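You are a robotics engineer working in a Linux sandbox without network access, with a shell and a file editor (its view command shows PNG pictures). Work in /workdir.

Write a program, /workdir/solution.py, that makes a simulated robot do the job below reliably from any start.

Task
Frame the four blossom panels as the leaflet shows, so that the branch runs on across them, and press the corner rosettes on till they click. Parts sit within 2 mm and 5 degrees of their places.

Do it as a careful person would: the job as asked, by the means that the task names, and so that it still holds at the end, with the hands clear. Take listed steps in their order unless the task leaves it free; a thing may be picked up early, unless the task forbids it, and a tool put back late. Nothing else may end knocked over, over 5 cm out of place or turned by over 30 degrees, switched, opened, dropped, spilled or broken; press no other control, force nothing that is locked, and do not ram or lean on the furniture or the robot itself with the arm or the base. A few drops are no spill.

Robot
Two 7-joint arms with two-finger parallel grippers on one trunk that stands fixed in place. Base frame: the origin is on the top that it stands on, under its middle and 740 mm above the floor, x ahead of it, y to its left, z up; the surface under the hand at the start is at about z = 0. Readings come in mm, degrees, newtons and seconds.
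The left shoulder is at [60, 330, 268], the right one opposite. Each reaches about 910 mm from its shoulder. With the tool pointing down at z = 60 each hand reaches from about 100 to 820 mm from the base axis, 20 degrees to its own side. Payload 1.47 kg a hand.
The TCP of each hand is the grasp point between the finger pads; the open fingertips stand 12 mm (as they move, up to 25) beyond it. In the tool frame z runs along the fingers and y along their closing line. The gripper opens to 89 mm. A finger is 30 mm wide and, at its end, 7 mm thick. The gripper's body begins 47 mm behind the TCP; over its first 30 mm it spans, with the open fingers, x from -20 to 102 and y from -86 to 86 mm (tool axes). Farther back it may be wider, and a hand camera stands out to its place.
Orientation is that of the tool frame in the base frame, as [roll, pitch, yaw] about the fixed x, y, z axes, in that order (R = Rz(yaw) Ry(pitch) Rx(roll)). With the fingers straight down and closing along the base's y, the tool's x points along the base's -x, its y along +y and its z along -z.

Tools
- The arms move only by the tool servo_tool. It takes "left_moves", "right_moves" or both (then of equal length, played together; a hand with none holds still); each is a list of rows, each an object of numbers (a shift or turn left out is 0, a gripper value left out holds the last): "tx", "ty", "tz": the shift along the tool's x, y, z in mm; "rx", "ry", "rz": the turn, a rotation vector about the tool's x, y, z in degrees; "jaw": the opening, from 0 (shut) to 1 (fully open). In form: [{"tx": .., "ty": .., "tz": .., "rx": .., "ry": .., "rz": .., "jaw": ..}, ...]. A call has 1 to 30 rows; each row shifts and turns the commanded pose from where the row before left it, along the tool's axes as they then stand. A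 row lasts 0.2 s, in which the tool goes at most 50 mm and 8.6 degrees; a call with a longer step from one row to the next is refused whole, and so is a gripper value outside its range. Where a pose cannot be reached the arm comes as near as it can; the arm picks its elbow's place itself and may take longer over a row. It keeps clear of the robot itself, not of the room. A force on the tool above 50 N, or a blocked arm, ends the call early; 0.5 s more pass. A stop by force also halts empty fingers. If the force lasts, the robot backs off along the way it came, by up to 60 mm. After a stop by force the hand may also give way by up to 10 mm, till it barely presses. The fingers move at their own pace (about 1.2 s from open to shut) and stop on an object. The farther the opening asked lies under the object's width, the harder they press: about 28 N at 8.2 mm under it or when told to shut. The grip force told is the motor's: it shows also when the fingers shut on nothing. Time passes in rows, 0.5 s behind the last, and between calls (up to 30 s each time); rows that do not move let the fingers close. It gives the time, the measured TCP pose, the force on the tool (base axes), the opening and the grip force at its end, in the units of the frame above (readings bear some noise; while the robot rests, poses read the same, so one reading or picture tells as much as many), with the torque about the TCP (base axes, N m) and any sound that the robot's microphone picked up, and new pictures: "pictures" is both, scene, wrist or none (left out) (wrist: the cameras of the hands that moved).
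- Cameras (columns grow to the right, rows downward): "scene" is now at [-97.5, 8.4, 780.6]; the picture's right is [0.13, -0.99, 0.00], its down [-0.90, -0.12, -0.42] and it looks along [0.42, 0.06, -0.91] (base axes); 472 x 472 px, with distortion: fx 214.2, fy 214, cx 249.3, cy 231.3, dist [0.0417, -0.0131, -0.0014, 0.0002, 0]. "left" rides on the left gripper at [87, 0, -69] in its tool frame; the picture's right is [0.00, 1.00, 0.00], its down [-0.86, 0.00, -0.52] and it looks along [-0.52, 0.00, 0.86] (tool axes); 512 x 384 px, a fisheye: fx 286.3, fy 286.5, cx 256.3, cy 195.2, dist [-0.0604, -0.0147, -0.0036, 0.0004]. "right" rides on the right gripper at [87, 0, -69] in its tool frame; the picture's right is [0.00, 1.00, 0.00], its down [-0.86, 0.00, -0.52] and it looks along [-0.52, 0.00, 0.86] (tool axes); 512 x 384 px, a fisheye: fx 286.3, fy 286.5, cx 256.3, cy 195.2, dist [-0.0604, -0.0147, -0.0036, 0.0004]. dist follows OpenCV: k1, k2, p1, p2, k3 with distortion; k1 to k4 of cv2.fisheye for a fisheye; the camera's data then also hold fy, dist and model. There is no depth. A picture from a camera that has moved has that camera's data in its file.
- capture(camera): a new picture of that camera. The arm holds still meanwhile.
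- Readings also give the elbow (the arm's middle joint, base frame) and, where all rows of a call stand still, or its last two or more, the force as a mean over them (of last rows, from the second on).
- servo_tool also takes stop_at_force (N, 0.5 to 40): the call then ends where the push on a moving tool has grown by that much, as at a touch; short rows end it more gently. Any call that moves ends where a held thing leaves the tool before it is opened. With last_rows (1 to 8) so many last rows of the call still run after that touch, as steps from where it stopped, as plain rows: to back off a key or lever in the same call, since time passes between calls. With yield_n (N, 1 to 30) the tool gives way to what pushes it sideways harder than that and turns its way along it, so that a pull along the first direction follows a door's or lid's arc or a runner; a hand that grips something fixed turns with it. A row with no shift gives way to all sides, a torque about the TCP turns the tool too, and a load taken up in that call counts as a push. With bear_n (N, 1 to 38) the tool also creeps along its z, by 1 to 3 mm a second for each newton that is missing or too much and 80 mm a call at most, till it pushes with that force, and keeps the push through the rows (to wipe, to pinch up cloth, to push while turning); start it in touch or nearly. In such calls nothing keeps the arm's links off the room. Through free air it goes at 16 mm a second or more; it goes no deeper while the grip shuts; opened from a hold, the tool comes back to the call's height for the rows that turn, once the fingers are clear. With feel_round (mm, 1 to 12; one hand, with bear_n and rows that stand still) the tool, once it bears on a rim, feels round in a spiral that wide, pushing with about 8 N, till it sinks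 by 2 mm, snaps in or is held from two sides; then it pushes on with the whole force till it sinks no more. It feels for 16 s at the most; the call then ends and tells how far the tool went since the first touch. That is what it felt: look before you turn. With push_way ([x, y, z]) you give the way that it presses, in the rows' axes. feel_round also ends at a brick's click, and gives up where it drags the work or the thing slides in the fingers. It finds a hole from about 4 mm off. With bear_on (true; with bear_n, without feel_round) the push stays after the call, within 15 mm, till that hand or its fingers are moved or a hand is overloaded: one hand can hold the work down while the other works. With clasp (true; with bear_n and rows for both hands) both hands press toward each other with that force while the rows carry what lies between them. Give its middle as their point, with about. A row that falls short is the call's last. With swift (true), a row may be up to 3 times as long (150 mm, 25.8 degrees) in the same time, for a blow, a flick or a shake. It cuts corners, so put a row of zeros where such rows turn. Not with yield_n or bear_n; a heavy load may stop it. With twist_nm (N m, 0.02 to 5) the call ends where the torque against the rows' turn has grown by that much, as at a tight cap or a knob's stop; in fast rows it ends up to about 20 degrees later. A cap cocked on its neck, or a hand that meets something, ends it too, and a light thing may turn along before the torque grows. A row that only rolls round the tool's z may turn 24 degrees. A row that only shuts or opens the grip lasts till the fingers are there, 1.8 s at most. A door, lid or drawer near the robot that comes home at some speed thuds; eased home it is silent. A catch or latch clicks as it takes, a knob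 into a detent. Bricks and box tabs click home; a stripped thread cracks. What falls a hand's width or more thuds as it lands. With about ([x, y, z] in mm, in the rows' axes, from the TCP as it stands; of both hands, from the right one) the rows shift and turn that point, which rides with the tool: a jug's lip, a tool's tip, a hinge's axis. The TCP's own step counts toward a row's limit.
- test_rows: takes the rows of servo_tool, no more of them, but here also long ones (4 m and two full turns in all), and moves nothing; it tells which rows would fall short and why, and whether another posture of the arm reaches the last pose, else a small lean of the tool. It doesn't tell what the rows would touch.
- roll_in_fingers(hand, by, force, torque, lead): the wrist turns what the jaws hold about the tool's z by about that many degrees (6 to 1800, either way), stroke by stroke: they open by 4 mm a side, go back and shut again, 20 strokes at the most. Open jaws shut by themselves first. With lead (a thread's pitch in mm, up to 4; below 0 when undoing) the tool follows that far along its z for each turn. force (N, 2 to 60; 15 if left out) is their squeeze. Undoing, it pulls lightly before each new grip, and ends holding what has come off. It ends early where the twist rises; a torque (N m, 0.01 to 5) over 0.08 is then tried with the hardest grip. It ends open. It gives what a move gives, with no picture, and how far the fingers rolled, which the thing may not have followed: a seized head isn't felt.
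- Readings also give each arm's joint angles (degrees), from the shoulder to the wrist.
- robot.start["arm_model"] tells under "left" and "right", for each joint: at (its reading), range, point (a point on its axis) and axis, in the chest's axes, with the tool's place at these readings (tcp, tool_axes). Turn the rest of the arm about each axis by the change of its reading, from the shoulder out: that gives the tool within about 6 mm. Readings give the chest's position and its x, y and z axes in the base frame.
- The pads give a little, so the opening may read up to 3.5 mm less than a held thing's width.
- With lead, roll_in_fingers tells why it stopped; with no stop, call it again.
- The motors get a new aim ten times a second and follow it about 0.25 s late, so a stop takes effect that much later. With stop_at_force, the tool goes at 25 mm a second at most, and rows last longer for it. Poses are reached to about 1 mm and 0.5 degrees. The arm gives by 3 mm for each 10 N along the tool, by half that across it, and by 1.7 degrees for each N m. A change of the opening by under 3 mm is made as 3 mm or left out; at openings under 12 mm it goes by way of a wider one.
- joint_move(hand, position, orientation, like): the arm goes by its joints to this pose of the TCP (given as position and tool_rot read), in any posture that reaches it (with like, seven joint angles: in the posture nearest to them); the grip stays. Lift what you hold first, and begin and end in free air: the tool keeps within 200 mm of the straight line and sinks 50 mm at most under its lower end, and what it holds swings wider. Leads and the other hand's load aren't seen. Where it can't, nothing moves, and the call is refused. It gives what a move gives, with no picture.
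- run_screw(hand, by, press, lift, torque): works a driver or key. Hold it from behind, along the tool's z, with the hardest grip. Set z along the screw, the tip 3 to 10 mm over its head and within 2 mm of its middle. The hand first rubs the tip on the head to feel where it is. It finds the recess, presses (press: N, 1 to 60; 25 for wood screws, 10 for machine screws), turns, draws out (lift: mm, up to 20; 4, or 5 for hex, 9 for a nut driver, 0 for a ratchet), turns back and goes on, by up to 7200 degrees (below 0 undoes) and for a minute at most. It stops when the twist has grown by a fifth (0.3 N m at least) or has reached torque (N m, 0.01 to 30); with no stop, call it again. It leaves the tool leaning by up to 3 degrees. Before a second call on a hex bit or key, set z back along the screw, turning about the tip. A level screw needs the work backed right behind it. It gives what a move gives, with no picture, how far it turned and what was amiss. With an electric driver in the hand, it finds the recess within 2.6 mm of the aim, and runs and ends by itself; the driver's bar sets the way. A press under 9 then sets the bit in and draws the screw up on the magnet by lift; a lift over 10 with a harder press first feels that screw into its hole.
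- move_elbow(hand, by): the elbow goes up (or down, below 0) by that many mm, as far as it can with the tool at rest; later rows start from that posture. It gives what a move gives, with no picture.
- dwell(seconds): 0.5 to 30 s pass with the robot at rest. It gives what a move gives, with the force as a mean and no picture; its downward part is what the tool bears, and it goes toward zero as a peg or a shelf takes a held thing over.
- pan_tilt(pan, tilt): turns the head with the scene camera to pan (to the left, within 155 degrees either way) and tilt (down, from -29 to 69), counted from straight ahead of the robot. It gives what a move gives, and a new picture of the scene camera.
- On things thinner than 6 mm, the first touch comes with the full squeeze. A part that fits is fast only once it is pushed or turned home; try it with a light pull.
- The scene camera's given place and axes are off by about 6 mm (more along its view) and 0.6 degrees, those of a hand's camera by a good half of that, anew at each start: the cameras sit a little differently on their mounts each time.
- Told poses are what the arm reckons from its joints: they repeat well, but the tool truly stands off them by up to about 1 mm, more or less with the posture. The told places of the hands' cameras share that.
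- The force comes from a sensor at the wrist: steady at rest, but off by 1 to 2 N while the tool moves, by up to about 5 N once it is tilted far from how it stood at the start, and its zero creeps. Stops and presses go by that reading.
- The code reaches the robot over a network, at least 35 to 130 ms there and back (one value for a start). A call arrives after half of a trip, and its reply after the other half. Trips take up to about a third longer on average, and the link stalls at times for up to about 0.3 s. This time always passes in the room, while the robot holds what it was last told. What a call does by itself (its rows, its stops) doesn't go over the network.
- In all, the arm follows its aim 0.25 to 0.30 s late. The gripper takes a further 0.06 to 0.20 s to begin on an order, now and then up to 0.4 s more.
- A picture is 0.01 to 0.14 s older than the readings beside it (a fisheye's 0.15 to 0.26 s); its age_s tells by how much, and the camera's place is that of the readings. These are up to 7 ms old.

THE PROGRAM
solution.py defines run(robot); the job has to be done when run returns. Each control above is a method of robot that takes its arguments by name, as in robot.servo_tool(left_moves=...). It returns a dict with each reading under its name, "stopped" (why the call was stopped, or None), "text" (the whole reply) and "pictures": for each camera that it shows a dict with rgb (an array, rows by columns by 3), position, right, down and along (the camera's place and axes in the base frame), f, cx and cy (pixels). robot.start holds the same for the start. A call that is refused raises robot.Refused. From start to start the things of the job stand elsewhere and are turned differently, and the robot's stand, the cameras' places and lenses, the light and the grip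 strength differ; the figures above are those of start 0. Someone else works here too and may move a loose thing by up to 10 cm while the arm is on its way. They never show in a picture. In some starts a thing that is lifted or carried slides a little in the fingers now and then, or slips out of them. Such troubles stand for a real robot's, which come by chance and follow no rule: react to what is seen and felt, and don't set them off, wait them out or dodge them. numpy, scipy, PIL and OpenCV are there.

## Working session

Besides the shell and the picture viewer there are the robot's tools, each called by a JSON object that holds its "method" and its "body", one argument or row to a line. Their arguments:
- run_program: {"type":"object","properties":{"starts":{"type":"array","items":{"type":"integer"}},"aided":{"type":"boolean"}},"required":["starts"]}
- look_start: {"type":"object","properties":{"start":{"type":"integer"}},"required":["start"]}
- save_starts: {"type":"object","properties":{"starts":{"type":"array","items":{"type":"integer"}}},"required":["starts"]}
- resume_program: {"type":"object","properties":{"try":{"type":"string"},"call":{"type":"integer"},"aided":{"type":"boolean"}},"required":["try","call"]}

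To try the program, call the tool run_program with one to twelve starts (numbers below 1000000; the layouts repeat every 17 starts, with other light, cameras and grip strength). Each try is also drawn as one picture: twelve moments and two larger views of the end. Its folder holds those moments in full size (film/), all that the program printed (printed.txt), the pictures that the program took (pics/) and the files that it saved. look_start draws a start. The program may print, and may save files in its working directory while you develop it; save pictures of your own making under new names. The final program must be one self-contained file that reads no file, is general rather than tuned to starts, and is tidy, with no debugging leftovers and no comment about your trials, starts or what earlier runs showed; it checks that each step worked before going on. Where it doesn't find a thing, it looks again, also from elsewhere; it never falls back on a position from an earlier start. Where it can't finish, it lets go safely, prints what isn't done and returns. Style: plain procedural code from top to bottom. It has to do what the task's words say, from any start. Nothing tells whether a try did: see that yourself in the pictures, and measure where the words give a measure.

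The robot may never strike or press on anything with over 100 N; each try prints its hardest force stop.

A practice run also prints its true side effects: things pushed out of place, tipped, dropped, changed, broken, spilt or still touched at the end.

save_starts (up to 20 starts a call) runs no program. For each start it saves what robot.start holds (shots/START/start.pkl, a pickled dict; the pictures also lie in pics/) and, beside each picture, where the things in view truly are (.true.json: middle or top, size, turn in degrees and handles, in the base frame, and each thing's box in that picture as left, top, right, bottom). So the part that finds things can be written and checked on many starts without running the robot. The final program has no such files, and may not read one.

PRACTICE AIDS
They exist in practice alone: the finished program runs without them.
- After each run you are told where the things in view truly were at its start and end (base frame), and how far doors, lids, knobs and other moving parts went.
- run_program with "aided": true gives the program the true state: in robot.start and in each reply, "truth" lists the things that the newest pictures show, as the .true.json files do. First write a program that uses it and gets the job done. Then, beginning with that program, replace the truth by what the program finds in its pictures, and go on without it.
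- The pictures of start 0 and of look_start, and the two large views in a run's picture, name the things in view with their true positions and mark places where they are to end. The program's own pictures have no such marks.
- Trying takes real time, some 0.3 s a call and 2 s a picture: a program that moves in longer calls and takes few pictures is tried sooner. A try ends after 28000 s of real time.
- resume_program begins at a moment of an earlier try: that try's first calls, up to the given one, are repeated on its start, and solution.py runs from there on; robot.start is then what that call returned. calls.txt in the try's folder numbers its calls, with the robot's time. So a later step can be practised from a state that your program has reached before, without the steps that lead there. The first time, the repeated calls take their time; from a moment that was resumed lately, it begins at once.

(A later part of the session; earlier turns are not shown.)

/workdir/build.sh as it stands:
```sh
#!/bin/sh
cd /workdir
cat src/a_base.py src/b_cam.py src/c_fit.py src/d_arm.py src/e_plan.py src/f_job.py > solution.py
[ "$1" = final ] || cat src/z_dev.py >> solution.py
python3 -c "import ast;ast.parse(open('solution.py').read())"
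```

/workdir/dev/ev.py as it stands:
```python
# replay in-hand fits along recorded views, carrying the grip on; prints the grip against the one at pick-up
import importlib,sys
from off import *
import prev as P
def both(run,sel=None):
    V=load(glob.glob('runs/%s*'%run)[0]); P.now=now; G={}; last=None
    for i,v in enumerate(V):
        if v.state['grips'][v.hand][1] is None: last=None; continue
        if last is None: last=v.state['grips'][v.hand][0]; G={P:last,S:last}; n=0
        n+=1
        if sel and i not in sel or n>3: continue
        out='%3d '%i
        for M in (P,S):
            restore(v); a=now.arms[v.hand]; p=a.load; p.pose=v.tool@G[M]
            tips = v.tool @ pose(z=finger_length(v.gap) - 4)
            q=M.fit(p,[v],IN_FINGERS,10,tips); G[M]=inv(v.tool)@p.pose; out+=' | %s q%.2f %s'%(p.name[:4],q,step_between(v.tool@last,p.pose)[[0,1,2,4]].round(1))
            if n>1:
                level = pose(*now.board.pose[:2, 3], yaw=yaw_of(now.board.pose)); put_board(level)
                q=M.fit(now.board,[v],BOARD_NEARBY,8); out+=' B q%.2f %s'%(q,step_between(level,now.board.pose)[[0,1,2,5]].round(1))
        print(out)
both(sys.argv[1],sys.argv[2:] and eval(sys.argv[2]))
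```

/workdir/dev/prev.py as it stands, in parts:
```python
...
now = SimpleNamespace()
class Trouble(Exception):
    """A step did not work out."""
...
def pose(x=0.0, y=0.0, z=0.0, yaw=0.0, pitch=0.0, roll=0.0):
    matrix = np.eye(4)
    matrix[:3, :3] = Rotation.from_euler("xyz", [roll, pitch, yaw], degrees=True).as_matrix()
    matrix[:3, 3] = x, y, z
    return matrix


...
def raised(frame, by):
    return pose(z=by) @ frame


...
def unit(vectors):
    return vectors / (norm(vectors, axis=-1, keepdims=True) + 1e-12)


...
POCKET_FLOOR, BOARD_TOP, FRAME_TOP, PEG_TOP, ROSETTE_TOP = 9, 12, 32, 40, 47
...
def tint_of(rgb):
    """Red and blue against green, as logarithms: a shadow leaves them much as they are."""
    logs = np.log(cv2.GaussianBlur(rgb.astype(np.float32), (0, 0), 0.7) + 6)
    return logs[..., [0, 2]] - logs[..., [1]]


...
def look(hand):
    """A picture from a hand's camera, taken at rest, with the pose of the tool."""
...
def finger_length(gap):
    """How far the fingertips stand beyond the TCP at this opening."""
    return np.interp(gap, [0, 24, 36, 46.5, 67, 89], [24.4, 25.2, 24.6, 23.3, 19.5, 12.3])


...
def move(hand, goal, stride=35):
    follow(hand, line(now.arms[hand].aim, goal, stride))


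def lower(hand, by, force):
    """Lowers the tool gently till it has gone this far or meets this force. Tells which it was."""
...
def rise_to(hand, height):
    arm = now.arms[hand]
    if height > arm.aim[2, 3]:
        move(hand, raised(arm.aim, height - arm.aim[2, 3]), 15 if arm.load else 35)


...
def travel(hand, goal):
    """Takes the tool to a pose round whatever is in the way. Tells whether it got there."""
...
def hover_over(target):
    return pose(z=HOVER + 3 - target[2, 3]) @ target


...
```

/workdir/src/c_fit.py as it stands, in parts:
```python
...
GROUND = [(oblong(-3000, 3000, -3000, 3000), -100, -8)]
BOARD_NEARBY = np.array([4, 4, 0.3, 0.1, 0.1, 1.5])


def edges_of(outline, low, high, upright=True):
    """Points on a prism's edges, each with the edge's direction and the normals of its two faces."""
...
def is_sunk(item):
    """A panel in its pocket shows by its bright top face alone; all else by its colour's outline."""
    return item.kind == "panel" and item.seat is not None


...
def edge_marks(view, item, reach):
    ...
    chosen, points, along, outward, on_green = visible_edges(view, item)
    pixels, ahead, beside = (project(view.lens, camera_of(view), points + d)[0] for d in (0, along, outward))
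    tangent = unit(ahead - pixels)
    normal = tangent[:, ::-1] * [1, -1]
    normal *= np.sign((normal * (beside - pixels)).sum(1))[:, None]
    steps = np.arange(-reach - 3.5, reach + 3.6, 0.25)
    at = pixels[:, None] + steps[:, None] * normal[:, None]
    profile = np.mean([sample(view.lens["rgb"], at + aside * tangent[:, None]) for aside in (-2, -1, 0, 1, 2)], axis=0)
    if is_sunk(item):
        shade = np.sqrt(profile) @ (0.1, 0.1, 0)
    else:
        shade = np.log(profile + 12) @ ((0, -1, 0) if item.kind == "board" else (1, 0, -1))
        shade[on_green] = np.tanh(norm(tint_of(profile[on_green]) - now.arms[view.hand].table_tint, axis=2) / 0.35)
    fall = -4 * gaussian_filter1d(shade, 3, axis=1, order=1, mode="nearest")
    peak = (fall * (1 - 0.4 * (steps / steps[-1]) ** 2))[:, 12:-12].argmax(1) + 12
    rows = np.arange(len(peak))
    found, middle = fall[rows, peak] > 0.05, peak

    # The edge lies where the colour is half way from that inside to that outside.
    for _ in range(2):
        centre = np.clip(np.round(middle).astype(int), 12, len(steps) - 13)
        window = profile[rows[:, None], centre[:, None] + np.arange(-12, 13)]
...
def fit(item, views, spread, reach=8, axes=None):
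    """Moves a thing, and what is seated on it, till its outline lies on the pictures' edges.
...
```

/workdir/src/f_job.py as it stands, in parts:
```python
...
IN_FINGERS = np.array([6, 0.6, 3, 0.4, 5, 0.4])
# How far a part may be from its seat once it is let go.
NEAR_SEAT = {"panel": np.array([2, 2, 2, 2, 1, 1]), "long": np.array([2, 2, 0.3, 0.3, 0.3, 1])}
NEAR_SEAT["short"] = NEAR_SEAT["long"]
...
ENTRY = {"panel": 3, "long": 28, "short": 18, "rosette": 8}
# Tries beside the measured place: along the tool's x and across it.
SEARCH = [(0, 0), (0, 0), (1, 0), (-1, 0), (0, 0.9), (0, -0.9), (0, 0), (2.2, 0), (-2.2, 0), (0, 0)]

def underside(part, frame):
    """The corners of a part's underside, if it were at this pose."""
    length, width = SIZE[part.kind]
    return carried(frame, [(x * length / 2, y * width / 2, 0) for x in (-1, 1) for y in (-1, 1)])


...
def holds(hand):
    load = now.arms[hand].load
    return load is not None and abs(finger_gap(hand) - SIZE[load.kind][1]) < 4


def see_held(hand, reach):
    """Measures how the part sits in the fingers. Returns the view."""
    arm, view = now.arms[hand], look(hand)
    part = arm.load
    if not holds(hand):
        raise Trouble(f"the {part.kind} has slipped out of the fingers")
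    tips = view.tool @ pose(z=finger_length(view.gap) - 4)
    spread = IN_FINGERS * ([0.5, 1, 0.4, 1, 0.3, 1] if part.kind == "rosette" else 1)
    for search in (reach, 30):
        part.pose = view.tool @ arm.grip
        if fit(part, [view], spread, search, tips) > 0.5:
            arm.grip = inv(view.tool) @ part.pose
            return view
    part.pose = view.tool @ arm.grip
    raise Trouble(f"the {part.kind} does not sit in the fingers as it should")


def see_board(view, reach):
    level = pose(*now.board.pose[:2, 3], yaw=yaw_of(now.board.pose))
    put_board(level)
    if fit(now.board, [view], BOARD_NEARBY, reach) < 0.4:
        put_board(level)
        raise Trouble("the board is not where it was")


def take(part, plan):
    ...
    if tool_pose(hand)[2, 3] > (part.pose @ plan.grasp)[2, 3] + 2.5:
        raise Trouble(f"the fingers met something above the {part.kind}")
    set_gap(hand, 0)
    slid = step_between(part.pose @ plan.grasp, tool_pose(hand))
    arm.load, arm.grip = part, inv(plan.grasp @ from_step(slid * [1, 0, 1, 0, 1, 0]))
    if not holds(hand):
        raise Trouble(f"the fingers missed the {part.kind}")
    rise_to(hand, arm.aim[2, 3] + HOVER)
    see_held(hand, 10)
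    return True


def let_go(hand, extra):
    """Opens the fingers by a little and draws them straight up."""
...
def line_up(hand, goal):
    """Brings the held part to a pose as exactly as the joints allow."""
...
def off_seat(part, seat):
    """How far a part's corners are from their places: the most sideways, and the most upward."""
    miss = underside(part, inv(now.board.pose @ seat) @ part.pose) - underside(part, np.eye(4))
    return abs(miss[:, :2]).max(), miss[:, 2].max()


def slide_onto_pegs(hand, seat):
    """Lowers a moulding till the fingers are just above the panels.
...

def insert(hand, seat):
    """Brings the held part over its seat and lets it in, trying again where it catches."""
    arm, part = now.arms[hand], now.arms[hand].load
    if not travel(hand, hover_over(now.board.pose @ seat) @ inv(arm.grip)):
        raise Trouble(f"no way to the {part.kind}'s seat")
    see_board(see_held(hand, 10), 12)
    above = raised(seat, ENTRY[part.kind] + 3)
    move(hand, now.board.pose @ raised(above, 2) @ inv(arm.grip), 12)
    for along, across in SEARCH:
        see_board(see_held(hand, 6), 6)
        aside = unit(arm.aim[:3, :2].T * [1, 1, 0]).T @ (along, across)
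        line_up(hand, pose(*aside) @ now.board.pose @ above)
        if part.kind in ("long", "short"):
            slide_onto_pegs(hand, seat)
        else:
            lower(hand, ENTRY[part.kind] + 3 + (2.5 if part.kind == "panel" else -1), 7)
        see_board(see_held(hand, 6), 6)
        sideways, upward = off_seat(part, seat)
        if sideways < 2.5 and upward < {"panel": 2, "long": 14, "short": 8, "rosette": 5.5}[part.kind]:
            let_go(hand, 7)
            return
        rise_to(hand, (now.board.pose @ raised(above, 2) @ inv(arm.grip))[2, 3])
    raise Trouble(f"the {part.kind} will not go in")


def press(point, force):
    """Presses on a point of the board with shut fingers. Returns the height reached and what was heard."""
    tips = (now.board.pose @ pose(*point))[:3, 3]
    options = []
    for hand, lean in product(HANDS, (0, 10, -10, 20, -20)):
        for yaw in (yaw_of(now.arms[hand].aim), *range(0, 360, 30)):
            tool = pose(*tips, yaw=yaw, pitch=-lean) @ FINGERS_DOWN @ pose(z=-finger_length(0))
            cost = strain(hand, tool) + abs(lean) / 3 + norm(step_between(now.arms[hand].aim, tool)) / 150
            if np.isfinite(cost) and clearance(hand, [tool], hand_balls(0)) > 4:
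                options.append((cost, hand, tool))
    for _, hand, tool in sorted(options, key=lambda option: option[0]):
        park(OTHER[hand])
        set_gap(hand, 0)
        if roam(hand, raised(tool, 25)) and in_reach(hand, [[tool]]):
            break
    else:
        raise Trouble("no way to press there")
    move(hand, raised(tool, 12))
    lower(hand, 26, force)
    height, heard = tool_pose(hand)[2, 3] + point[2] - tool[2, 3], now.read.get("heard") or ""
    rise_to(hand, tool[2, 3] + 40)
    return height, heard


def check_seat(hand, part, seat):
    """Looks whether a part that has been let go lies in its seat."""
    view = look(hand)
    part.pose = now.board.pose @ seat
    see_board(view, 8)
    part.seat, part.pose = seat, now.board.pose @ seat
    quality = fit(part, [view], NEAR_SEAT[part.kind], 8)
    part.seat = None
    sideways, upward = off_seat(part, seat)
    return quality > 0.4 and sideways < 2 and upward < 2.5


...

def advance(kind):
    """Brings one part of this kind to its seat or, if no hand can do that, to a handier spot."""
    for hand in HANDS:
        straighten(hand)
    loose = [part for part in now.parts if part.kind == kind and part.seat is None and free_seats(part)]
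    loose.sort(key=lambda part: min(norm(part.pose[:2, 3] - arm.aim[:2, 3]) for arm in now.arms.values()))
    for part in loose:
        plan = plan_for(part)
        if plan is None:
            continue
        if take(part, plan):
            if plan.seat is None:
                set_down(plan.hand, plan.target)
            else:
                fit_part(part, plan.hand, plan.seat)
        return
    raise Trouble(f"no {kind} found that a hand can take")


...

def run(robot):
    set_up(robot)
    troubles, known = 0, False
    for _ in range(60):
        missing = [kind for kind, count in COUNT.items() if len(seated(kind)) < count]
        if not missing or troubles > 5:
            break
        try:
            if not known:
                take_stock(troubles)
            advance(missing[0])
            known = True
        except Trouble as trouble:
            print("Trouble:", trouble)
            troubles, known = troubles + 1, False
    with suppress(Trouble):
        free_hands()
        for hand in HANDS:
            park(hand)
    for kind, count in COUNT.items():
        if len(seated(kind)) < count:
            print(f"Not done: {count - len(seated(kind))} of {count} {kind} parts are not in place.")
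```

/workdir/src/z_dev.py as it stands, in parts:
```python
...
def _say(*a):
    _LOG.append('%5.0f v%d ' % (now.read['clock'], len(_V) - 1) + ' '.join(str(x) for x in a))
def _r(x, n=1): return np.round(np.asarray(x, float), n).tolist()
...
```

```bash
cd /workdir && python3 - <<'E'
s=open('src/c_fit.py').read()
old=s[s.index('    if is_sunk(item):\n        shade'):s.index('    fall = -4')]
new='''    backdrop = now.arms[view.hand].table_tint + np.outer(~on_green, BOARD_TINT)
    shade = np.tanh(norm(tint_of(profile) - backdrop[:, None], axis=2) / 0.35)
    if is_sunk(item):
        shade = np.sqrt(profile) @ (0.1, 0.1, 0)
    elif item.kind in ("panel", "board"):
        shade[~on_green] = np.log(profile[~on_green] + 12) @ ((1, 0, -1) if item.kind == "panel" else (0, -1, 0))
'''
s=s.replace(old,new)
s=s.replace('''BOARD_NEARBY = np.array([4, 4, 0.3, 0.1, 0.1, 1.5])
''','''BOARD_NEARBY = np.array([4, 4, 0.3, 0.1, 0.1, 1.5])
# The tint of the board's dark grey against that of the table's green.
BOARD_TINT = (0.29, 0.16)
''')
open('src/c_fit.py','w').write(s)

s=open('src/f_job.py').read()
old=s[s.index('# Tries beside'):s.index('def underside')]
new='''# Tries beside the measured place: along the tool's x and across it. The far ones land on the rim.
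SEARCH = [(0, 0), (0, 3), (0, 0), (1, 0), (-1, 0), (0, 1), (0, -1), (0, -3), (0, 0), (2.2, 0), (-2.2, 0), (0, 0)]


'''
s=s.replace(old,new)
old=s[s.index('def see_held'):s.index('def see_board')]
new='''def see_held(hand):
    """Measures how the part sits in the fingers, looking farther afield if it has slid. Returns the view."""
    arm, view = now.arms[hand], look(hand)
    part = arm.load
    if not holds(hand):
        raise Trouble(f"the {part.kind} has slipped out of the fingers")
    tips = view.tool @ pose(z=finger_length(view.gap) - 4)
    spread = IN_FINGERS * ([0.5, 1, 0.4, 1, 0.3, 1] if part.kind == "rosette" else 1)
    best, found = 0.5, None
    for reach in (4, 12, 30):
        part.pose = view.tool @ arm.grip
        quality = fit(part, [view], spread, reach, tips)
        if quality > best:
            best, found = quality + 0.03, part.pose
        if best > 0.8:
            break
    if found is None:
        raise Trouble(f"the {part.kind} does not sit in the fingers as it should")
    part.pose, arm.grip = found, inv(view.tool) @ found
    return view


'''
s=s.replace(old,new)
s=s.replace("see_held(hand, 10)","see_held(hand)").replace("see_held(hand, 6)","see_held(hand)")
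old=s[s.index('def insert('):s.index('def press(')]
new='''def insert(hand, seat):
    """Brings the held part over its seat and lets it in, trying again where it catches.

    A pocket is so shallow that, in doubt, a panel counts as in only if it lies lower than it did on the rim."""
    arm, part = now.arms[hand], now.arms[hand].load
    if not travel(hand, hover_over(now.board.pose @ seat) @ inv(arm.grip)):
        raise Trouble(f"no way to the {part.kind}'s seat")
    see_board(see_held(hand), 12)
    above = raised(seat, ENTRY[part.kind] + 3)
    move(hand, now.board.pose @ raised(above, 2) @ inv(arm.grip), 12)
    low_enough = {"panel": 1.3, "long": 15, "short": 9, "rosette": 5.5}[part.kind]
    for along, across in SEARCH:
        see_board(see_held(hand), 6)
        aside = unit(arm.aim[:3, :2].T * [1, 1, 0]).T @ (along, across)
        line_up(hand, pose(*aside) @ now.board.pose @ above)
        if part.kind in ("long", "short"):
            slide_onto_pegs(hand, seat)
        else:
            lower(hand, ENTRY[part.kind] + 3 + (2.5 if part.kind == "panel" else -1), 7)
        see_board(see_held(hand), 6)
        sideways, upward = off_seat(part, seat)
        if sideways < (2.2 if part.kind == "panel" else 5) and upward < low_enough:
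            let_go(hand, 7)
            return
        if part.kind == "panel":
            low_enough = np.clip(upward - 1.8, low_enough, 3.2)
        rise_to(hand, (now.board.pose @ raised(above, 2) @ inv(arm.grip))[2, 3])
    raise Trouble(f"the {part.kind} will not go in")


'''
s=s.replace(old,new)
old=s[s.index('def check_seat('):s.index('def advance(')]
new='''def lies_in_seat(hand, part, seat):
    """Looks whether a part that has been let go lies in its seat."""
    view = look(hand)
    part.pose = now.board.pose @ seat
    see_board(view, 8)
    part.seat, part.pose = seat, now.board.pose @ seat
    quality = fit(part, [view], NEAR_SEAT[part.kind], 8)
    part.seat = None
    sideways, upward = off_seat(part, seat)
    return quality > 0.4 and sideways < (2 if part.kind == "panel" else 3.5) and upward < 3.2


def press_on(seat):
    """Presses a rosette till it clicks; one that is home already shows by its height."""
    for force in (33, 40):
        height, heard = press((*seat[:2, 3], ROSETTE_TOP), force)
        if abs(height - ROSETTE_TOP) > 3.5:
            raise Trouble("the rosette is not on its peg")
        if "snap" in heard:
            return


def fit_part(part, hand, seat):
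    """Puts the held part into its seat and makes sure of it."""
    insert(hand, seat)
    if part.kind == "rosette":
        press_on(seat)
    elif not lies_in_seat(hand, part, seat):
        raise Trouble(f"the {part.kind} does not lie in its seat")
    part.seat, part.pose = seat, now.board.pose @ seat


'''
s=s.replace(old,new)
s=s.replace('''"long": np.array([2, 2, 0.3, 0.3, 0.3, 1])}''','''"long": np.array([2, 2, 1, 0.3, 1, 1])}''')
open('src/f_job.py','w').write(s)
s=open('src/z_dev.py').read()
s=s.replace("def run(robot):\n    t = time.process_time()","""class _Spy:
    def __init__(s, r): s._r = r
    def __getattr__(s, n): return getattr(s._r, n)
    def test_rows(s, **k):
        o = s._r.test_rows(**k)
        if 'fall short' in o['text']: _say('  TEST', list(k), len(list(k.values())[0]), o['text'][:420].replace('\\n', ' '))
        return o
def run(robot):
    robot = _Spy(robot)
    t = time.process_time()""")
open('src/z_dev.py','w').write(s)
E
./build.sh final; python3 dev/ev.py 016_start102 "range(74,135)" | cut -d'|' -f1,3; ./build.sh
```

```text
 74  | long q1.00 [-0.4  0.8 -0.1 -0.3]
 75  | long q0.91 [-0.8  0.9 -0.4  0.1] B q0.96 [-0.2  0.1 -0.2  0.1]
 76  | long q1.00 [-0.7  1.1  0.5 -0.1] B q0.95 [-0.1  0.1 -0.2 -0.1]
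 80  | long q1.00 [ 2.9  0.9 -7.7 -6.6]
 81  | long q1.00 [ 3.2  0.6 -9.4 -7.4] B q0.99 [ 0.6 -0.2  0.2  0.3]
 82  | long q1.00 [ 3.2  0.6 -9.5 -7.4] B q1.00 [ 0.1 -0.6  0.1  0.1]
 94  | long q1.00 [ 0.4  0.7 -0.3 -0.1]
 95  | long q1.00 [-0.4  0.7 -2.3  2.6] B q0.91 [-0.2 -0.9  0.1  0.1]
107  | long q1.00 [ 0.2  0.2 -0.5  0.4]
108  | long q1.00 [ 0.4  0.3 -1.1 -0.2] B q0.99 [ 0.5 -0.5 -0.1 -0.3]
120  | long q1.00 [ 0.1  0.3 -0.4  0.2]
121  | long q0.98 [ 0.1  0.3 -0.5  0.3] B q1.00 [1.  0.5 0.4 0.1]
133  | long q1.00 [-0.1  0.8 -0.5  0.1]
134  | long q1.00 [-0.7  0.9 -0.6  0.6] B q0.95 [-0.8  0.3  0.4  0. ]
```

{"method": "run_program", "body": {
  "starts": [102,105,103,106],
  "aided": true
}}

```text
start 102: the program ran to its end; ended at 1134 s after 859 calls; force stops 0; side effects: none; picture: runs/017_start102/film.png
truly, at the start (base frame, mm): frame back board middle [266.0, 78.0, 20.0], turned -93.0 degrees; white blossom panel middle [507.0, -244.0, 9.0], turned -65.0 degrees; pink blossom panel middle [294.0, -148.0, 9.0], turned -101.0 degrees; red blossom panel middle [458.0, 55.0, 9.0], turned -4.0 degrees; blue blossom panel middle [487.0, -407.0, 9.0], turned 150.0 degrees; long gilt moulding middle [302.0, 278.0, 10.0], turned -3.0 degrees; short gilt moulding middle [351.0, 408.0, 10.0], turned 180.0 degrees; long gilt moulding middle [274.0, 360.0, 10.0], turned -3.0 degrees; short gilt moulding middle [339.0, 559.0, 10.0], turned 98.0 degrees; corner rosette middle [270.0, -314.0, 8.0], turned 31.0 degrees; corner rosette middle [63.0, -172.0, 8.0], turned -54.0 degrees; corner rosette middle [159.0, -206.0, 8.0], turned -160.0 degrees; corner rosette middle [331.0, -226.0, 8.0], turned 110.0 degrees; leaflet middle [665.0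, 125.0, 133.0], turned -89.0 degrees
truly, at the end (base frame, mm): frame back board middle [264.0, 78.0, 20.0], turned -93.0 degrees; white blossom panel middle [269.0, 171.0, 18.0], turned -93.0 degrees; pink blossom panel middle [266.0, 109.0, 18.0], turned -93.0 degrees; red blossom panel middle [263.0, 48.0, 18.0], turned -93.0 degrees; blue blossom panel middle [257.0, -14.0, 18.0], turned -93.0 degrees; long gilt moulding middle [176.0, 83.0, 22.0], turned -93.0 degrees; short gilt moulding middle [271.0, 213.0, 22.0], turned 177.0 degrees; long gilt moulding middle [352.0, 74.0, 22.0], turned -93.0 degrees; short gilt moulding middle [258.0, -55.0, 22.0], turned -3.0 degrees; corner rosette middle [343.0, -95.0, 8.0], turned -137.0 degrees; corner rosette middle [63.0, -172.0, 8.0], turned -54.0 degrees; corner rosette middle [183.0, 217.0, 41.0], turned 93.0 degrees; corner rosette middle [346.0, -60.0, 40.0], turned 176.0 degrees
Trouble: the short is not where it was
Trouble: the rosette does not sit in the fingers as it should
Trouble: stopped in row 4 (left hand): the held thing left the tool; the commanded pose is now the measured one
Trouble: no rosette found that a hand can take
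Trouble: no rosette found that a hand can take
Trouble: no rosette found that a hand can take
Not done: 2 of 4 rosette parts are not in place.
 1134 v126 END cpu 311 {'panel': 4, 'long': 2, 'short': 2, 'rosette': 2}

start 105: the program ran to its end; ended at 994 s after 745 calls; force stops 0; side effects: none; picture: runs/017_start105/film.png
truly, at the start (base frame, mm): frame back board middle [331.0, -13.0, 20.0], turned -14.0 degrees; white blossom panel middle [477.0, -487.0, 9.0], turned -111.0 degrees; pink blossom panel middle [250.0, -224.0, 9.0], turned -62.0 degrees; red blossom panel middle [425.0, -218.0, 9.0], turned 87.0 degrees; blue blossom panel middle [526.0, -329.0, 9.0], turned 129.0 degrees; long gilt moulding middle [341.0, 179.0, 10.0], turned -3.0 degrees; short gilt moulding middle [385.0, 464.0, 10.0], turned -17.0 degrees; long gilt moulding middle [297.0, 254.0, 10.0], turned 8.0 degrees; short gilt moulding middle [394.0, 349.0, 10.0], turned 8.0 degrees; corner rosette middle [282.0, -312.0, 8.0], turned -149.0 degrees; corner rosette middle [408.0, -291.0, 8.0], turned 89.0 degrees; corner rosette middle [600.0, -229.0, 8.0], turned -73.0 degrees; corner rosette middle [349.0, -346.0, 8.0], turned -58.0 degrees; leaflet middle [663.0, 58.0, 133.0], turned -90.0 degrees
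truly, at the end (base frame, mm): frame back board middle [331.0, -13.0, 20.0], turned -14.0 degrees; white blossom panel middle [241.0, 9.0, 18.0], turned -14.0 degrees; pink blossom panel middle [301.0, -6.0, 18.0], turned -14.0 degrees; red blossom panel middle [361.0, -20.0, 18.0], turned -14.0 degrees; blue blossom panel middle [421.0, -38.0, 18.0], turned -14.0 degrees; long gilt moulding middle [310.0, -99.0, 22.0], turned -14.0 degrees; short gilt moulding middle [201.0, 20.0, 22.0], turned -104.0 degrees; long gilt moulding middle [352.0, 73.0, 22.0], turned 166.0 degrees; short gilt moulding middle [461.0, -45.0, 22.0], turned -104.0 degrees; corner rosette middle [180.0, -66.0, 40.0], turned -148.0 degrees; corner rosette middle [482.0, 40.0, 40.0], turned 122.0 degrees; corner rosette middle [222.0, 105.0, 40.0], turned -12.0 degrees; corner rosette middle [440.0, -130.0, 40.0], turned -58.0 degrees
Trouble: the board is not where it was
Trouble: the board is not where it was
Trouble: the rosette does not sit in the fingers as it should
  994 v125 END cpu 42 {'panel': 4, 'long': 2, 'short': 2, 'rosette': 4}

start 103: the program ran to its end; ended at 638 s after 420 calls; force stops 0; side effects: none; picture: runs/017_start103/film.png
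truly, at the start (base frame, mm): frame back board middle [330.0, 150.0, 20.0], turned -90.0 degrees; white blossom panel middle [441.0, -141.0, 9.0], turned 83.0 degrees; pink blossom panel middle [237.0, -82.0, 9.0], turned -61.0 degrees; red blossom panel middle [435.0, -52.0, 9.0], turned 84.0 degrees; blue blossom panel middle [254.0, -214.0, 9.0], turned -94.0 degrees; long gilt moulding middle [302.0, 346.0, 10.0], turned 7.0 degrees; short gilt moulding middle [373.0, 597.0, 10.0], turned -12.0 degrees; long gilt moulding middle [247.0, 443.0, 10.0], turned -13.0 degrees; short gilt moulding middle [308.0, 531.0, 10.0], turned 2.0 degrees; corner rosette middle [572.0, -201.0, 8.0], turned 155.0 degrees; corner rosette middle [124.0, 34.0, 8.0], turned -116.0 degrees; corner rosette middle [219.0, -339.0, 8.0], turned 140.0 degrees; corner rosette middle [358.0, -278.0, 8.0], turned 89.0 degrees; leaflet middle [618.0, 207.0, 133.0], turned -91.0 degrees
truly, at the end (base frame, mm): frame back board middle [330.0, 150.0, 20.0], turned -90.0 degrees; white blossom panel middle [327.0, 244.0, 21.0], turned -90.0 degrees; pink blossom panel middle [330.0, 181.0, 18.0], turned -90.0 degrees; red blossom panel middle [331.0, 118.0, 18.0], turned -90.0 degrees; blue blossom panel middle [327.0, 57.0, 18.0], turned -90.0 degrees; long gilt moulding middle [302.0, 346.0, 10.0], turned 7.0 degrees; short gilt moulding middle [373.0, 597.0, 10.0], turned -12.0 degrees; long gilt moulding middle [247.0, 443.0, 10.0], turned -13.0 degrees; short gilt moulding middle [308.0, 531.0, 10.0], turned 2.0 degrees; corner rosette middle [572.0, -201.0, 8.0], turned 155.0 degrees; corner rosette middle [124.0, 34.0, 8.0], turned -116.0 degrees; corner rosette middle [219.0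, -339.0, 8.0], turned 140.0 degrees; corner rosette middle [358.0, -278.0, 8.0], turned 89.0 degrees
Trouble: the panel is not where it was
Trouble: stopped in row 24 (right hand): the held thing left the tool; the commanded pose is now the measured one
Trouble: no panel found that a hand can take
Trouble: no panel found that a hand can take
Trouble: no panel found that a hand can take
Trouble: no panel found that a hand can take
Not done: 1 of 4 panel parts are not in place.
Not done: 2 of 2 long parts are not in place.
Not done: 2 of 2 short parts are not in place.
Not done: 4 of 4 rosette parts are not in place.
  638 v86 END cpu 44 {'panel': 3, 'long': 0, 'short': 0, 'rosette': 0}

start 106: the program ran to its end; ended at 900 s after 669 calls; force stops 0; side effects: none; picture: runs/017_start106/film.png
truly, at the start (base frame, mm): frame back board middle [284.0, -49.0, 20.0], turned -1.0 degrees; white blossom panel middle [650.0, -335.0, 9.0], turned -147.0 degrees; pink blossom panel middle [169.0, -242.0, 9.0], turned -176.0 degrees; red blossom panel middle [286.0, -576.0, 9.0], turned -104.0 degrees; blue blossom panel middle [92.0, -539.0, 9.0], turned 147.0 degrees; long gilt moulding middle [401.0, 115.0, 10.0], turned 1.0 degrees; short gilt moulding middle [404.0, 258.0, 10.0], turned 4.0 degrees; long gilt moulding middle [379.0, 164.0, 10.0], turned -2.0 degrees; short gilt moulding middle [348.0, 380.0, 10.0], turned -3.0 degrees; corner rosette middle [348.0, -206.0, 8.0], turned -88.0 degrees; corner rosette middle [337.0, -466.0, 8.0], turned -90.0 degrees; corner rosette middle [135.0, -412.0, 8.0], turned 130.0 degrees; corner rosette middle [351.0, -291.0, 8.0], turned 53.0 degrees; leaflet middle [667.0, -20.0, 133.0],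 turned -92.0 degrees
truly, at the end (base frame, mm): frame back board middle [284.0, -49.0, 20.0], turned 0.0 degrees; white blossom panel middle [377.0, -50.0, 18.0], turned 180.0 degrees; pink blossom panel middle [316.0, -50.0, 18.0], turned 180.0 degrees; red blossom panel middle [253.0, -50.0, 18.0], turned 180.0 degrees; blue blossom panel middle [191.0, -46.0, 18.0], turned 180.0 degrees; long gilt moulding middle [286.0, 39.0, 22.0], turned -1.0 degrees; short gilt moulding middle [404.0, 258.0, 10.0], turned 4.0 degrees; long gilt moulding middle [284.0, -137.0, 22.0], turned -1.0 degrees; short gilt moulding middle [348.0, 380.0, 10.0], turned -3.0 degrees; corner rosette middle [348.0, -206.0, 8.0], turned -88.0 degrees; corner rosette middle [337.0, -466.0, 8.0], turned -90.0 degrees; corner rosette middle [135.0, -412.0, 8.0], turned 130.0 degrees; corner rosette middle [351.0, -291.0, 8.0], turned 53.0 degrees
Trouble: the long does not lie in its seat
Trouble: the long will not go in
Trouble: the long does not lie in its seat
Trouble: no long found that a hand can take
Trouble: no long found that a hand can take
Trouble: no long found that a hand can take
Not done: 2 of 2 long parts are not in place.
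Not done: 2 of 2 short parts are not in place.
Not done: 4 of 4 rosette parts are not in place.
  900 v142 END cpu 62 {'panel': 4, 'long': 0, 'short': 0, 'rosette': 0}
```

```bash
cd /workdir; cat > dev/lg.sh <<'E'
# usage: lg.sh RUN [from-view]   : terse log
cut -c1-${W:-190} runs/$1*/log.txt | grep -v -E " name |lower 40|elbow|line_up" | awk -v from=${2:-0} '{v=substr($2,2)+0} v>=from' | awk '/ fit /{q=substr($5,2)+0; s=$0; sub(/.*\[/,"",s); sub(/\]/,"",s); n=split(s,a,", "); m=0; for(i=1;i<=n;i++){x=a[i]<0?-a[i]:a[i]; if(x>m)m=x}; if(q>=0.7&&m<2.2)next} {print}'
E
sh dev/lg.sh 017_start102 | grep -v -E "lower 8.5|lower 18.5 False" | head -110
```

```text
  122 v15 mounts 16 [[1.37, -4.48, -0.26, -0.43, -0.14, -0.29], [3.86, 2.92, -4.54, -0.04, -0.34, -0.04]]
  122 v15 parts [('long', 301.0, 279.0, 1.0, -3), ('long', 273.0, 360.0, 1.0, -4), ('red', 459.0, 55.0, 0.0, 86), ('white', 507.0, -244.0, 1.0, 25), ('pink', 293.0, -148.0, -0.0, -11), ('blu
  122 v15 PLAN red [459.0, 55.0] ('direct', 0.5, 'left', 'gap', 61, 'shift', 18.0, 'pick', [494.0, -36.0, 30.0, 122.0, -0.0], 'put', [337.0, -57.0, 39.0, 54.0, 0.0])
  157 v20   off_seat red [0.3, 0.8] [-0.1, -0.1, 0.6, 0.1, 0.1, -0.2]
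  160 v21   off_seat red [0.2, 0.8] [0.1, -0.2, 0.7, -0.1, 0.0, 0.0]
  160 v21 DONE red
  160 v21 PLAN pink [293.0, -148.0] ('direct', 0.3, 'left', 'gap', 61, 'shift', 18.0, 'pick', [522.0, -66.0, 30.0, 55.0, 0.0], 'put', [290.0, -49.0, 38.0, 46.0, 0.0])
  189 v26   off_seat pink [0.3, 0.3] [-0.3, 0.3, 0.1, -0.0, 0.1, 0.0]
  192 v27   off_seat pink [0.2, 0.5] [-0.0, 0.2, 0.3, -0.3, -0.0, 0.0]
  192 v27 DONE pink
  200 v27 PLAN blue [486.0, -408.0] ('direct', 0.9, 'right', 'gap', 61, 'shift', 18.0, 'pick', [440.0, -8.0, 31.0, -112.0, -0.0], 'put', [364.0, 60.0, 39.0, -63.0, 0.0])
  236 v32   off_seat blue [0.6, 1.5] [0.4, 0.2, 1.4, 0.1, -0.0, 0.3]
  242 v34    fit blue q0.69 [-0.3, -0.0, 0.9, 0.0, 1.1, 0.1]
  242 v34    fit blue q0.69 [-0.3, -0.1, 1.0, 0.0, 1.2, 0.1]
  242 v34   off_seat blue [3.4, 6.5] [-0.2, -3.1, 5.0, -0.2, 1.1, 0.3]
  248 v36   off_seat blue [0.6, 1.6] [0.5, 0.2, 1.5, -0.0, -0.1, 0.3]
  252 v37   off_seat blue [0.4, 2.0] [0.2, 0.2, 1.4, 0.3, -0.3, -0.2]
  252 v37 DONE blue
  253 v37 PLAN white [507.0, -244.0] ('direct', 0.1, 'right', 'gap', 61, 'shift', 18.0, 'pick', [438.0, 10.0, 31.0, 14.0, -0.0], 'put', [538.0, 69.0, 40.0, -72.0, 0.0])
  283 v42   off_seat white [0.7, 1.3] [-0.3, 0.2, 1.1, 0.0, -0.1, 0.4]
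  287 v43   off_seat white [0.4, 2.3] [-0.3, -0.1, 1.6, 0.2, -0.4, 0.2]
  287 v43 DONE white
  287 v43 PLAN long [301.0, 279.0] ('direct', 0.7, 'right', 'gap', 39, 'shift', 50.0, 'pick', [641.0, 73.0, 37.0, 104.0, -0.0], 'put', [478.0, 75.0, 48.0, 11.0, -0.0])
  312 v46    fit long q1.00 [-1.0, -0.0, -2.7, -0.0, 2.6, -0.0]
  324 v47   lower 7.6 False [179.5, 134.7, 54.2] F [2.6, -2.1, 1.4] 
  325 v48   off_seat long [1.4, 7.2] [-1.2, -0.3, 6.3, 0.1, -0.4, -0.4]
  328 v49   off_seat long [0.9, 1.9] [-0.8, 0.8, 1.4, -0.0, 0.2, -0.0]
  328 v49 DONE long
  328 v49   TEST ['right_moves'] 19 right hand would fall short: row 2, 3 (row 2: the arm would meet the other arm; short by 70.0 mm and 0.0 degrees; another posture of the arm reaches the l
  328 v49   no travel right [270.0, -70.0, 330.0, 0.0, 0.0, -0.0]
  328 v49   TEST ['right_moves'] 16 right hand would fall short: row 2, 3 (row 2: the arm would meet the other arm; short by 70.0 mm and 0.0 degrees; another posture of the arm reaches the l
  328 v49   no travel right [260.0, -40.0, 330.0, 0.0, 0.0, -0.0]
  328 v49   TEST ['right_moves'] 26 right hand would fall short: row 3, 4, 5, 6 (row 3: the arm would meet the other arm; short by 35.0 mm and 0.0 degrees; another posture of the arm reaches
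  328 v49   no travel right [260.0, -15.0, 330.0, 0.0, 0.0, -0.0]
  328 v49   TEST ['right_moves'] 23 right hand would fall short: row 3, 4, 5, 6 (row 3: the arm would meet the other arm; short by 35.0 mm and 0.0 degrees; another posture of the arm reaches
  328 v49   no travel right [260.0, 0.0, 330.0, 0.0, 0.0, -0.0]
  328 v49   TEST ['right_moves'] 19 right hand would fall short: row 3, 4, 5, 6 (row 3: the arm would meet the other arm; short by 35.0 mm and 0.0 degrees; another posture of the arm reaches
  328 v49   no travel right [260.0, 20.0, 330.0, 0.0, 0.0, -0.0]
  328 v49   TEST ['right_moves'] 19 right hand would fall short: row 2, 3 (row 2: the arm would meet the other arm; short by 70.0 mm and 0.0 degrees; another posture of the arm reaches the l
  328 v49   no travel right [270.0, -70.0, 330.0, 0.0, 0.0, -0.0]
  328 v49   TEST ['right_moves'] 16 right hand would fall short: row 2, 3 (row 2: the arm would meet the other arm; short by 70.0 mm and 0.0 degrees; another posture of the arm reaches the l
  328 v49   no travel right [260.0, -40.0, 330.0, 0.0, 0.0, -0.0]
  328 v49   TEST ['right_moves'] 26 right hand would fall short: row 3, 4, 5, 6 (row 3: the arm would meet the other arm; short by 35.0 mm and 0.0 degrees; another posture of the arm reaches
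  328 v49   no travel right [260.0, -15.0, 330.0, 0.0, 0.0, -0.0]
  328 v49   TEST ['right_moves'] 23 right hand would fall short: row 3, 4, 5, 6 (row 3: the arm would meet the other arm; short by 35.0 mm and 0.0 degrees; another posture of the arm reaches
  328 v49   no travel right [260.0, 0.0, 330.0, 0.0, 0.0, -0.0]
  328 v49   TEST ['right_moves'] 19 right hand would fall short: row 3, 4, 5, 6 (row 3: the arm would meet the other arm; short by 35.0 mm and 0.0 degrees; another posture of the arm reaches
  328 v49   no travel right [260.0, 20.0, 330.0, 0.0, 0.0, -0.0]
  328 v49   TEST ['right_moves'] 19 right hand would fall short: row 2, 3 (row 2: the arm would meet the other arm; short by 70.0 mm and 0.0 degrees; another posture of the arm reaches the l
  328 v49   no travel right [270.0, -70.0, 330.0, 0.0, 0.0, -0.0]
  328 v49   TEST ['right_moves'] 16 right hand would fall short: row 2, 3 (row 2: the arm would meet the other arm; short by 70.0 mm and 0.0 degrees; another posture of the arm reaches the l
  328 v49   no travel right [260.0, -40.0, 330.0, 0.0, 0.0, -0.0]
  328 v49   TEST ['right_moves'] 26 right hand would fall short: row 3, 4, 5, 6 (row 3: the arm would meet the other arm; short by 35.0 mm and 0.0 degrees; another posture of the arm reaches
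  328 v49   no travel right [260.0, -15.0, 330.0, 0.0, 0.0, -0.0]
  328 v49   TEST ['right_moves'] 23 right hand would fall short: row 3, 4, 5, 6 (row 3: the arm would meet the other arm; short by 35.0 mm and 0.0 degrees; another posture of the arm reaches
  328 v49   no travel right [260.0, 0.0, 330.0, 0.0, 0.0, -0.0]
  328 v49   TEST ['right_moves'] 19 right hand would fall short: row 3, 4, 5, 6 (row 3: the arm would meet the other arm; short by 35.0 mm and 0.0 degrees; another posture of the arm reaches
  328 v49   no travel right [260.0, 20.0, 330.0, 0.0, 0.0, -0.0]
  328 v49   TEST ['right_moves'] 19 right hand would fall short: row 2, 3 (row 2: the arm would meet the other arm; short by 70.0 mm and 0.0 degrees; another posture of the arm reaches the l
  328 v49   no travel right [270.0, -70.0, 330.0, 0.0, 0.0, -0.0]
  328 v49   TEST ['right_moves'] 16 right hand would fall short: row 2, 3 (row 2: the arm would meet the other arm; short by 70.0 mm and 0.0 degrees; another posture of the arm reaches the l
  328 v49   no travel right [260.0, -40.0, 330.0, 0.0, 0.0, -0.0]
  328 v49   TEST ['right_moves'] 26 right hand would fall short: row 3, 4, 5, 6 (row 3: the arm would meet the other arm; short by 35.0 mm and 0.0 degrees; another posture of the arm reaches
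  328 v49   no travel right [260.0, -15.0, 330.0, 0.0, 0.0, -0.0]
  328 v49   TEST ['right_moves'] 23 right hand would fall short: row 3, 4, 5, 6 (row 3: the arm would meet the other arm; short by 35.0 mm and 0.0 degrees; another posture of the arm reaches
  328 v49   no travel right [260.0, 0.0, 330.0, 0.0, 0.0, -0.0]
  328 v49   TEST ['right_moves'] 19 right hand would fall short: row 3, 4, 5, 6 (row 3: the arm would meet the other arm; short by 35.0 mm and 0.0 degrees; another posture of the arm reaches
  328 v49   no travel right [260.0, 20.0, 330.0, 0.0, 0.0, -0.0]
  328 v49   TEST ['right_moves'] 19 right hand would fall short: row 2, 3 (row 2: the arm would meet the other arm; short by 70.0 mm and 0.0 degrees; another posture of the arm reaches the l
  328 v49   no travel right [270.0, -70.0, 330.0, 0.0, 0.0, -0.0]
  328 v49   TEST ['right_moves'] 16 right hand would fall short: row 2, 3 (row 2: the arm would meet the other arm; short by 70.0 mm and 0.0 degrees; another posture of the arm reaches the l
  328 v49   no travel right [260.0, -40.0, 330.0, 0.0, 0.0, -0.0]
  328 v49   TEST ['right_moves'] 26 right hand would fall short: row 3, 4, 5, 6 (row 3: the arm would meet the other arm; short by 35.0 mm and 0.0 degrees; another posture of the arm reaches
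  328 v49   no travel right [260.0, -15.0, 330.0, 0.0, 0.0, -0.0]
  328 v49   TEST ['right_moves'] 23 right hand would fall short: row 3, 4, 5, 6 (row 3: the arm would meet the other arm; short by 35.0 mm and 0.0 degrees; another posture of the arm reaches
  328 v49   no travel right [260.0, 0.0, 330.0, 0.0, 0.0, -0.0]
  328 v49   TEST ['right_moves'] 19 right hand would fall short: row 3, 4, 5, 6 (row 3: the arm would meet the other arm; short by 35.0 mm and 0.0 degrees; another posture of the arm reaches
  328 v49   no travel right [260.0, 20.0, 330.0, 0.0, 0.0, -0.0]
  328 v49 PLAN long [273.0, 360.0] ('direct', 1.8, 'left', 'gap', 39, 'shift', 55.0, 'pick', [269.0, 6.0, 40.0, -9.0, 12.0], 'put', [426.0, -47.0, 50.0, -46.0, 12.0])
  365 v51    fit long q1.00 [3.3, 0.6, -9.0, -0.0, -7.8, -0.2]
  372 v53    fit board q0.67 [-0.2, -1.6, 0.2, -0.0, 0.0, -0.1]
  383 v53   lower 10.3 False [348.7, 14.6, 57.1] F [0.3, -0.8, 0.6] 
  384 v54    fit board q0.94 [0.1, 2.3, 0.2, -0.0, 0.1, 0.2]
  384 v54   off_seat long [1.1, 3.5] [0.5, -0.9, 2.2, -0.0, -0.5, 0.1]
  387 v55   off_seat long [1.3, 1.0] [0.8, -1.0, 1.0, 0.0, 0.0, 0.1]
  387 v55 DONE long
  389 v55 PLAN short [351.0, 407.0] ('direct', 0.2, 'left', 'gap', 39, 'shift', 8.0, 'pick', [308.0, 14.0, 36.0, -15.0, 0.0], 'put', [438.0, -62.0, 48.0, 59.0, 0.0])
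  398 v56    fit short q0.00 [0.0, -0.0, 0.0, 0.0, -0.0, 0.0]
  398 v56 TROUBLE the short is not where it was
  452 v65   no travel right [436.0, -82.0, 330.0, 90.0, -28.0, -0.0]
  455 v66 parts [('short', 338.0, 559.0, 1.0, -82), ('short', 264.0, 374.0, 1.0, -2), ('rosette', 268.0, -314.0, 0.0, -89), ('rosette', 331.0, -225.0, 0.0, -85), ('rosette', 63.0, -172.0, 0.
  464 v66 PLAN short [338.0, 559.0] ('direct', 0.6, 'left', 'gap', 39, 'shift', 8.0, 'pick', [365.0, 40.0, 37.0, 58.0, -0.0], 'put', [438.0, -62.0, 49.0, 59.0, -0.0])
  498 v70   lower 6.1 False [265.7, -56.9, 53.3] F [0.3, 3.0, 1.2] 
  499 v71   off_seat short [0.8, 6.9] [-0.8, 0.5, 6.4, -0.2, 0.3, 0.1]
  502 v72   off_seat short [0.8, 1.3] [-0.5, -0.7, 1.0, -0.0, 0.2, -0.0]
  502 v72 DONE short
  504 v72 PLAN short [264.0, 374.0] ('direct', 1.7, 'left', 'gap', 39, 'shift', 13.0, 'pick', [222.0, 11.0, 40.0, -13.0, 12.0], 'put', [253.0, -28.0, 50.0, 25.0, 12.0])
  537 v76   lower 9.0 True [285.2, 211.8, 61.7] F [-0.1, -0.4, 0.4] 
  538 v77   off_seat short [1.1, 11.3] [1.0, 0.5, 10.3, -0.1, -0.5, -0.4]
  546 v78   lower 9.8 True [285.1, 209.9, 59.6] F [0.6, 0.2, 0.4] 
  547 v79    fit short q0.98 [-1.2, 0.0, 1.8, 0.0, 4.8, -0.0]
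  547 v79   off_seat short [1.4, 18.5] [-0.5, -1.2, 9.7, 0.2, 5.0, 0.1]
  548 v80    fit short q0.53 [-0.1, -0.0, 0.0, -0.0, 0.0, -0.0]
  548 v80    fit short q0.53 [-0.1, -0.0, -0.0, -0.0, -0.0, -0.0]
  548 v80    fit short q0.53 [-0.1, -0.0, -0.0, -0.0, -0.0, -0.0]
  559 v81   off_seat short [0.6, 5.3] [0.2, 0.2, 5.0, -0.3, -0.2, -0.2]
  562 v82   off_seat short [0.6, 1.9] [0.2, -0.5, 0.7, -0.0, -0.7, -0.1]
  562 v82 DONE short
  562 v82 PLAN rosette [268.0, -314.0] ('direct', 0.9, 'left', 'gap', 39, 'shift', 0.0, 'pick', [677.0, -72.0, 28.0, -17.0, 0.0], 'put', [484.0, -54.0, 60.0, -16.0, -0.0])
  574 v83    fit rosette q0.98 [0.3, 0.7, 0.2, 0.0, 0.0, 4.4]
```

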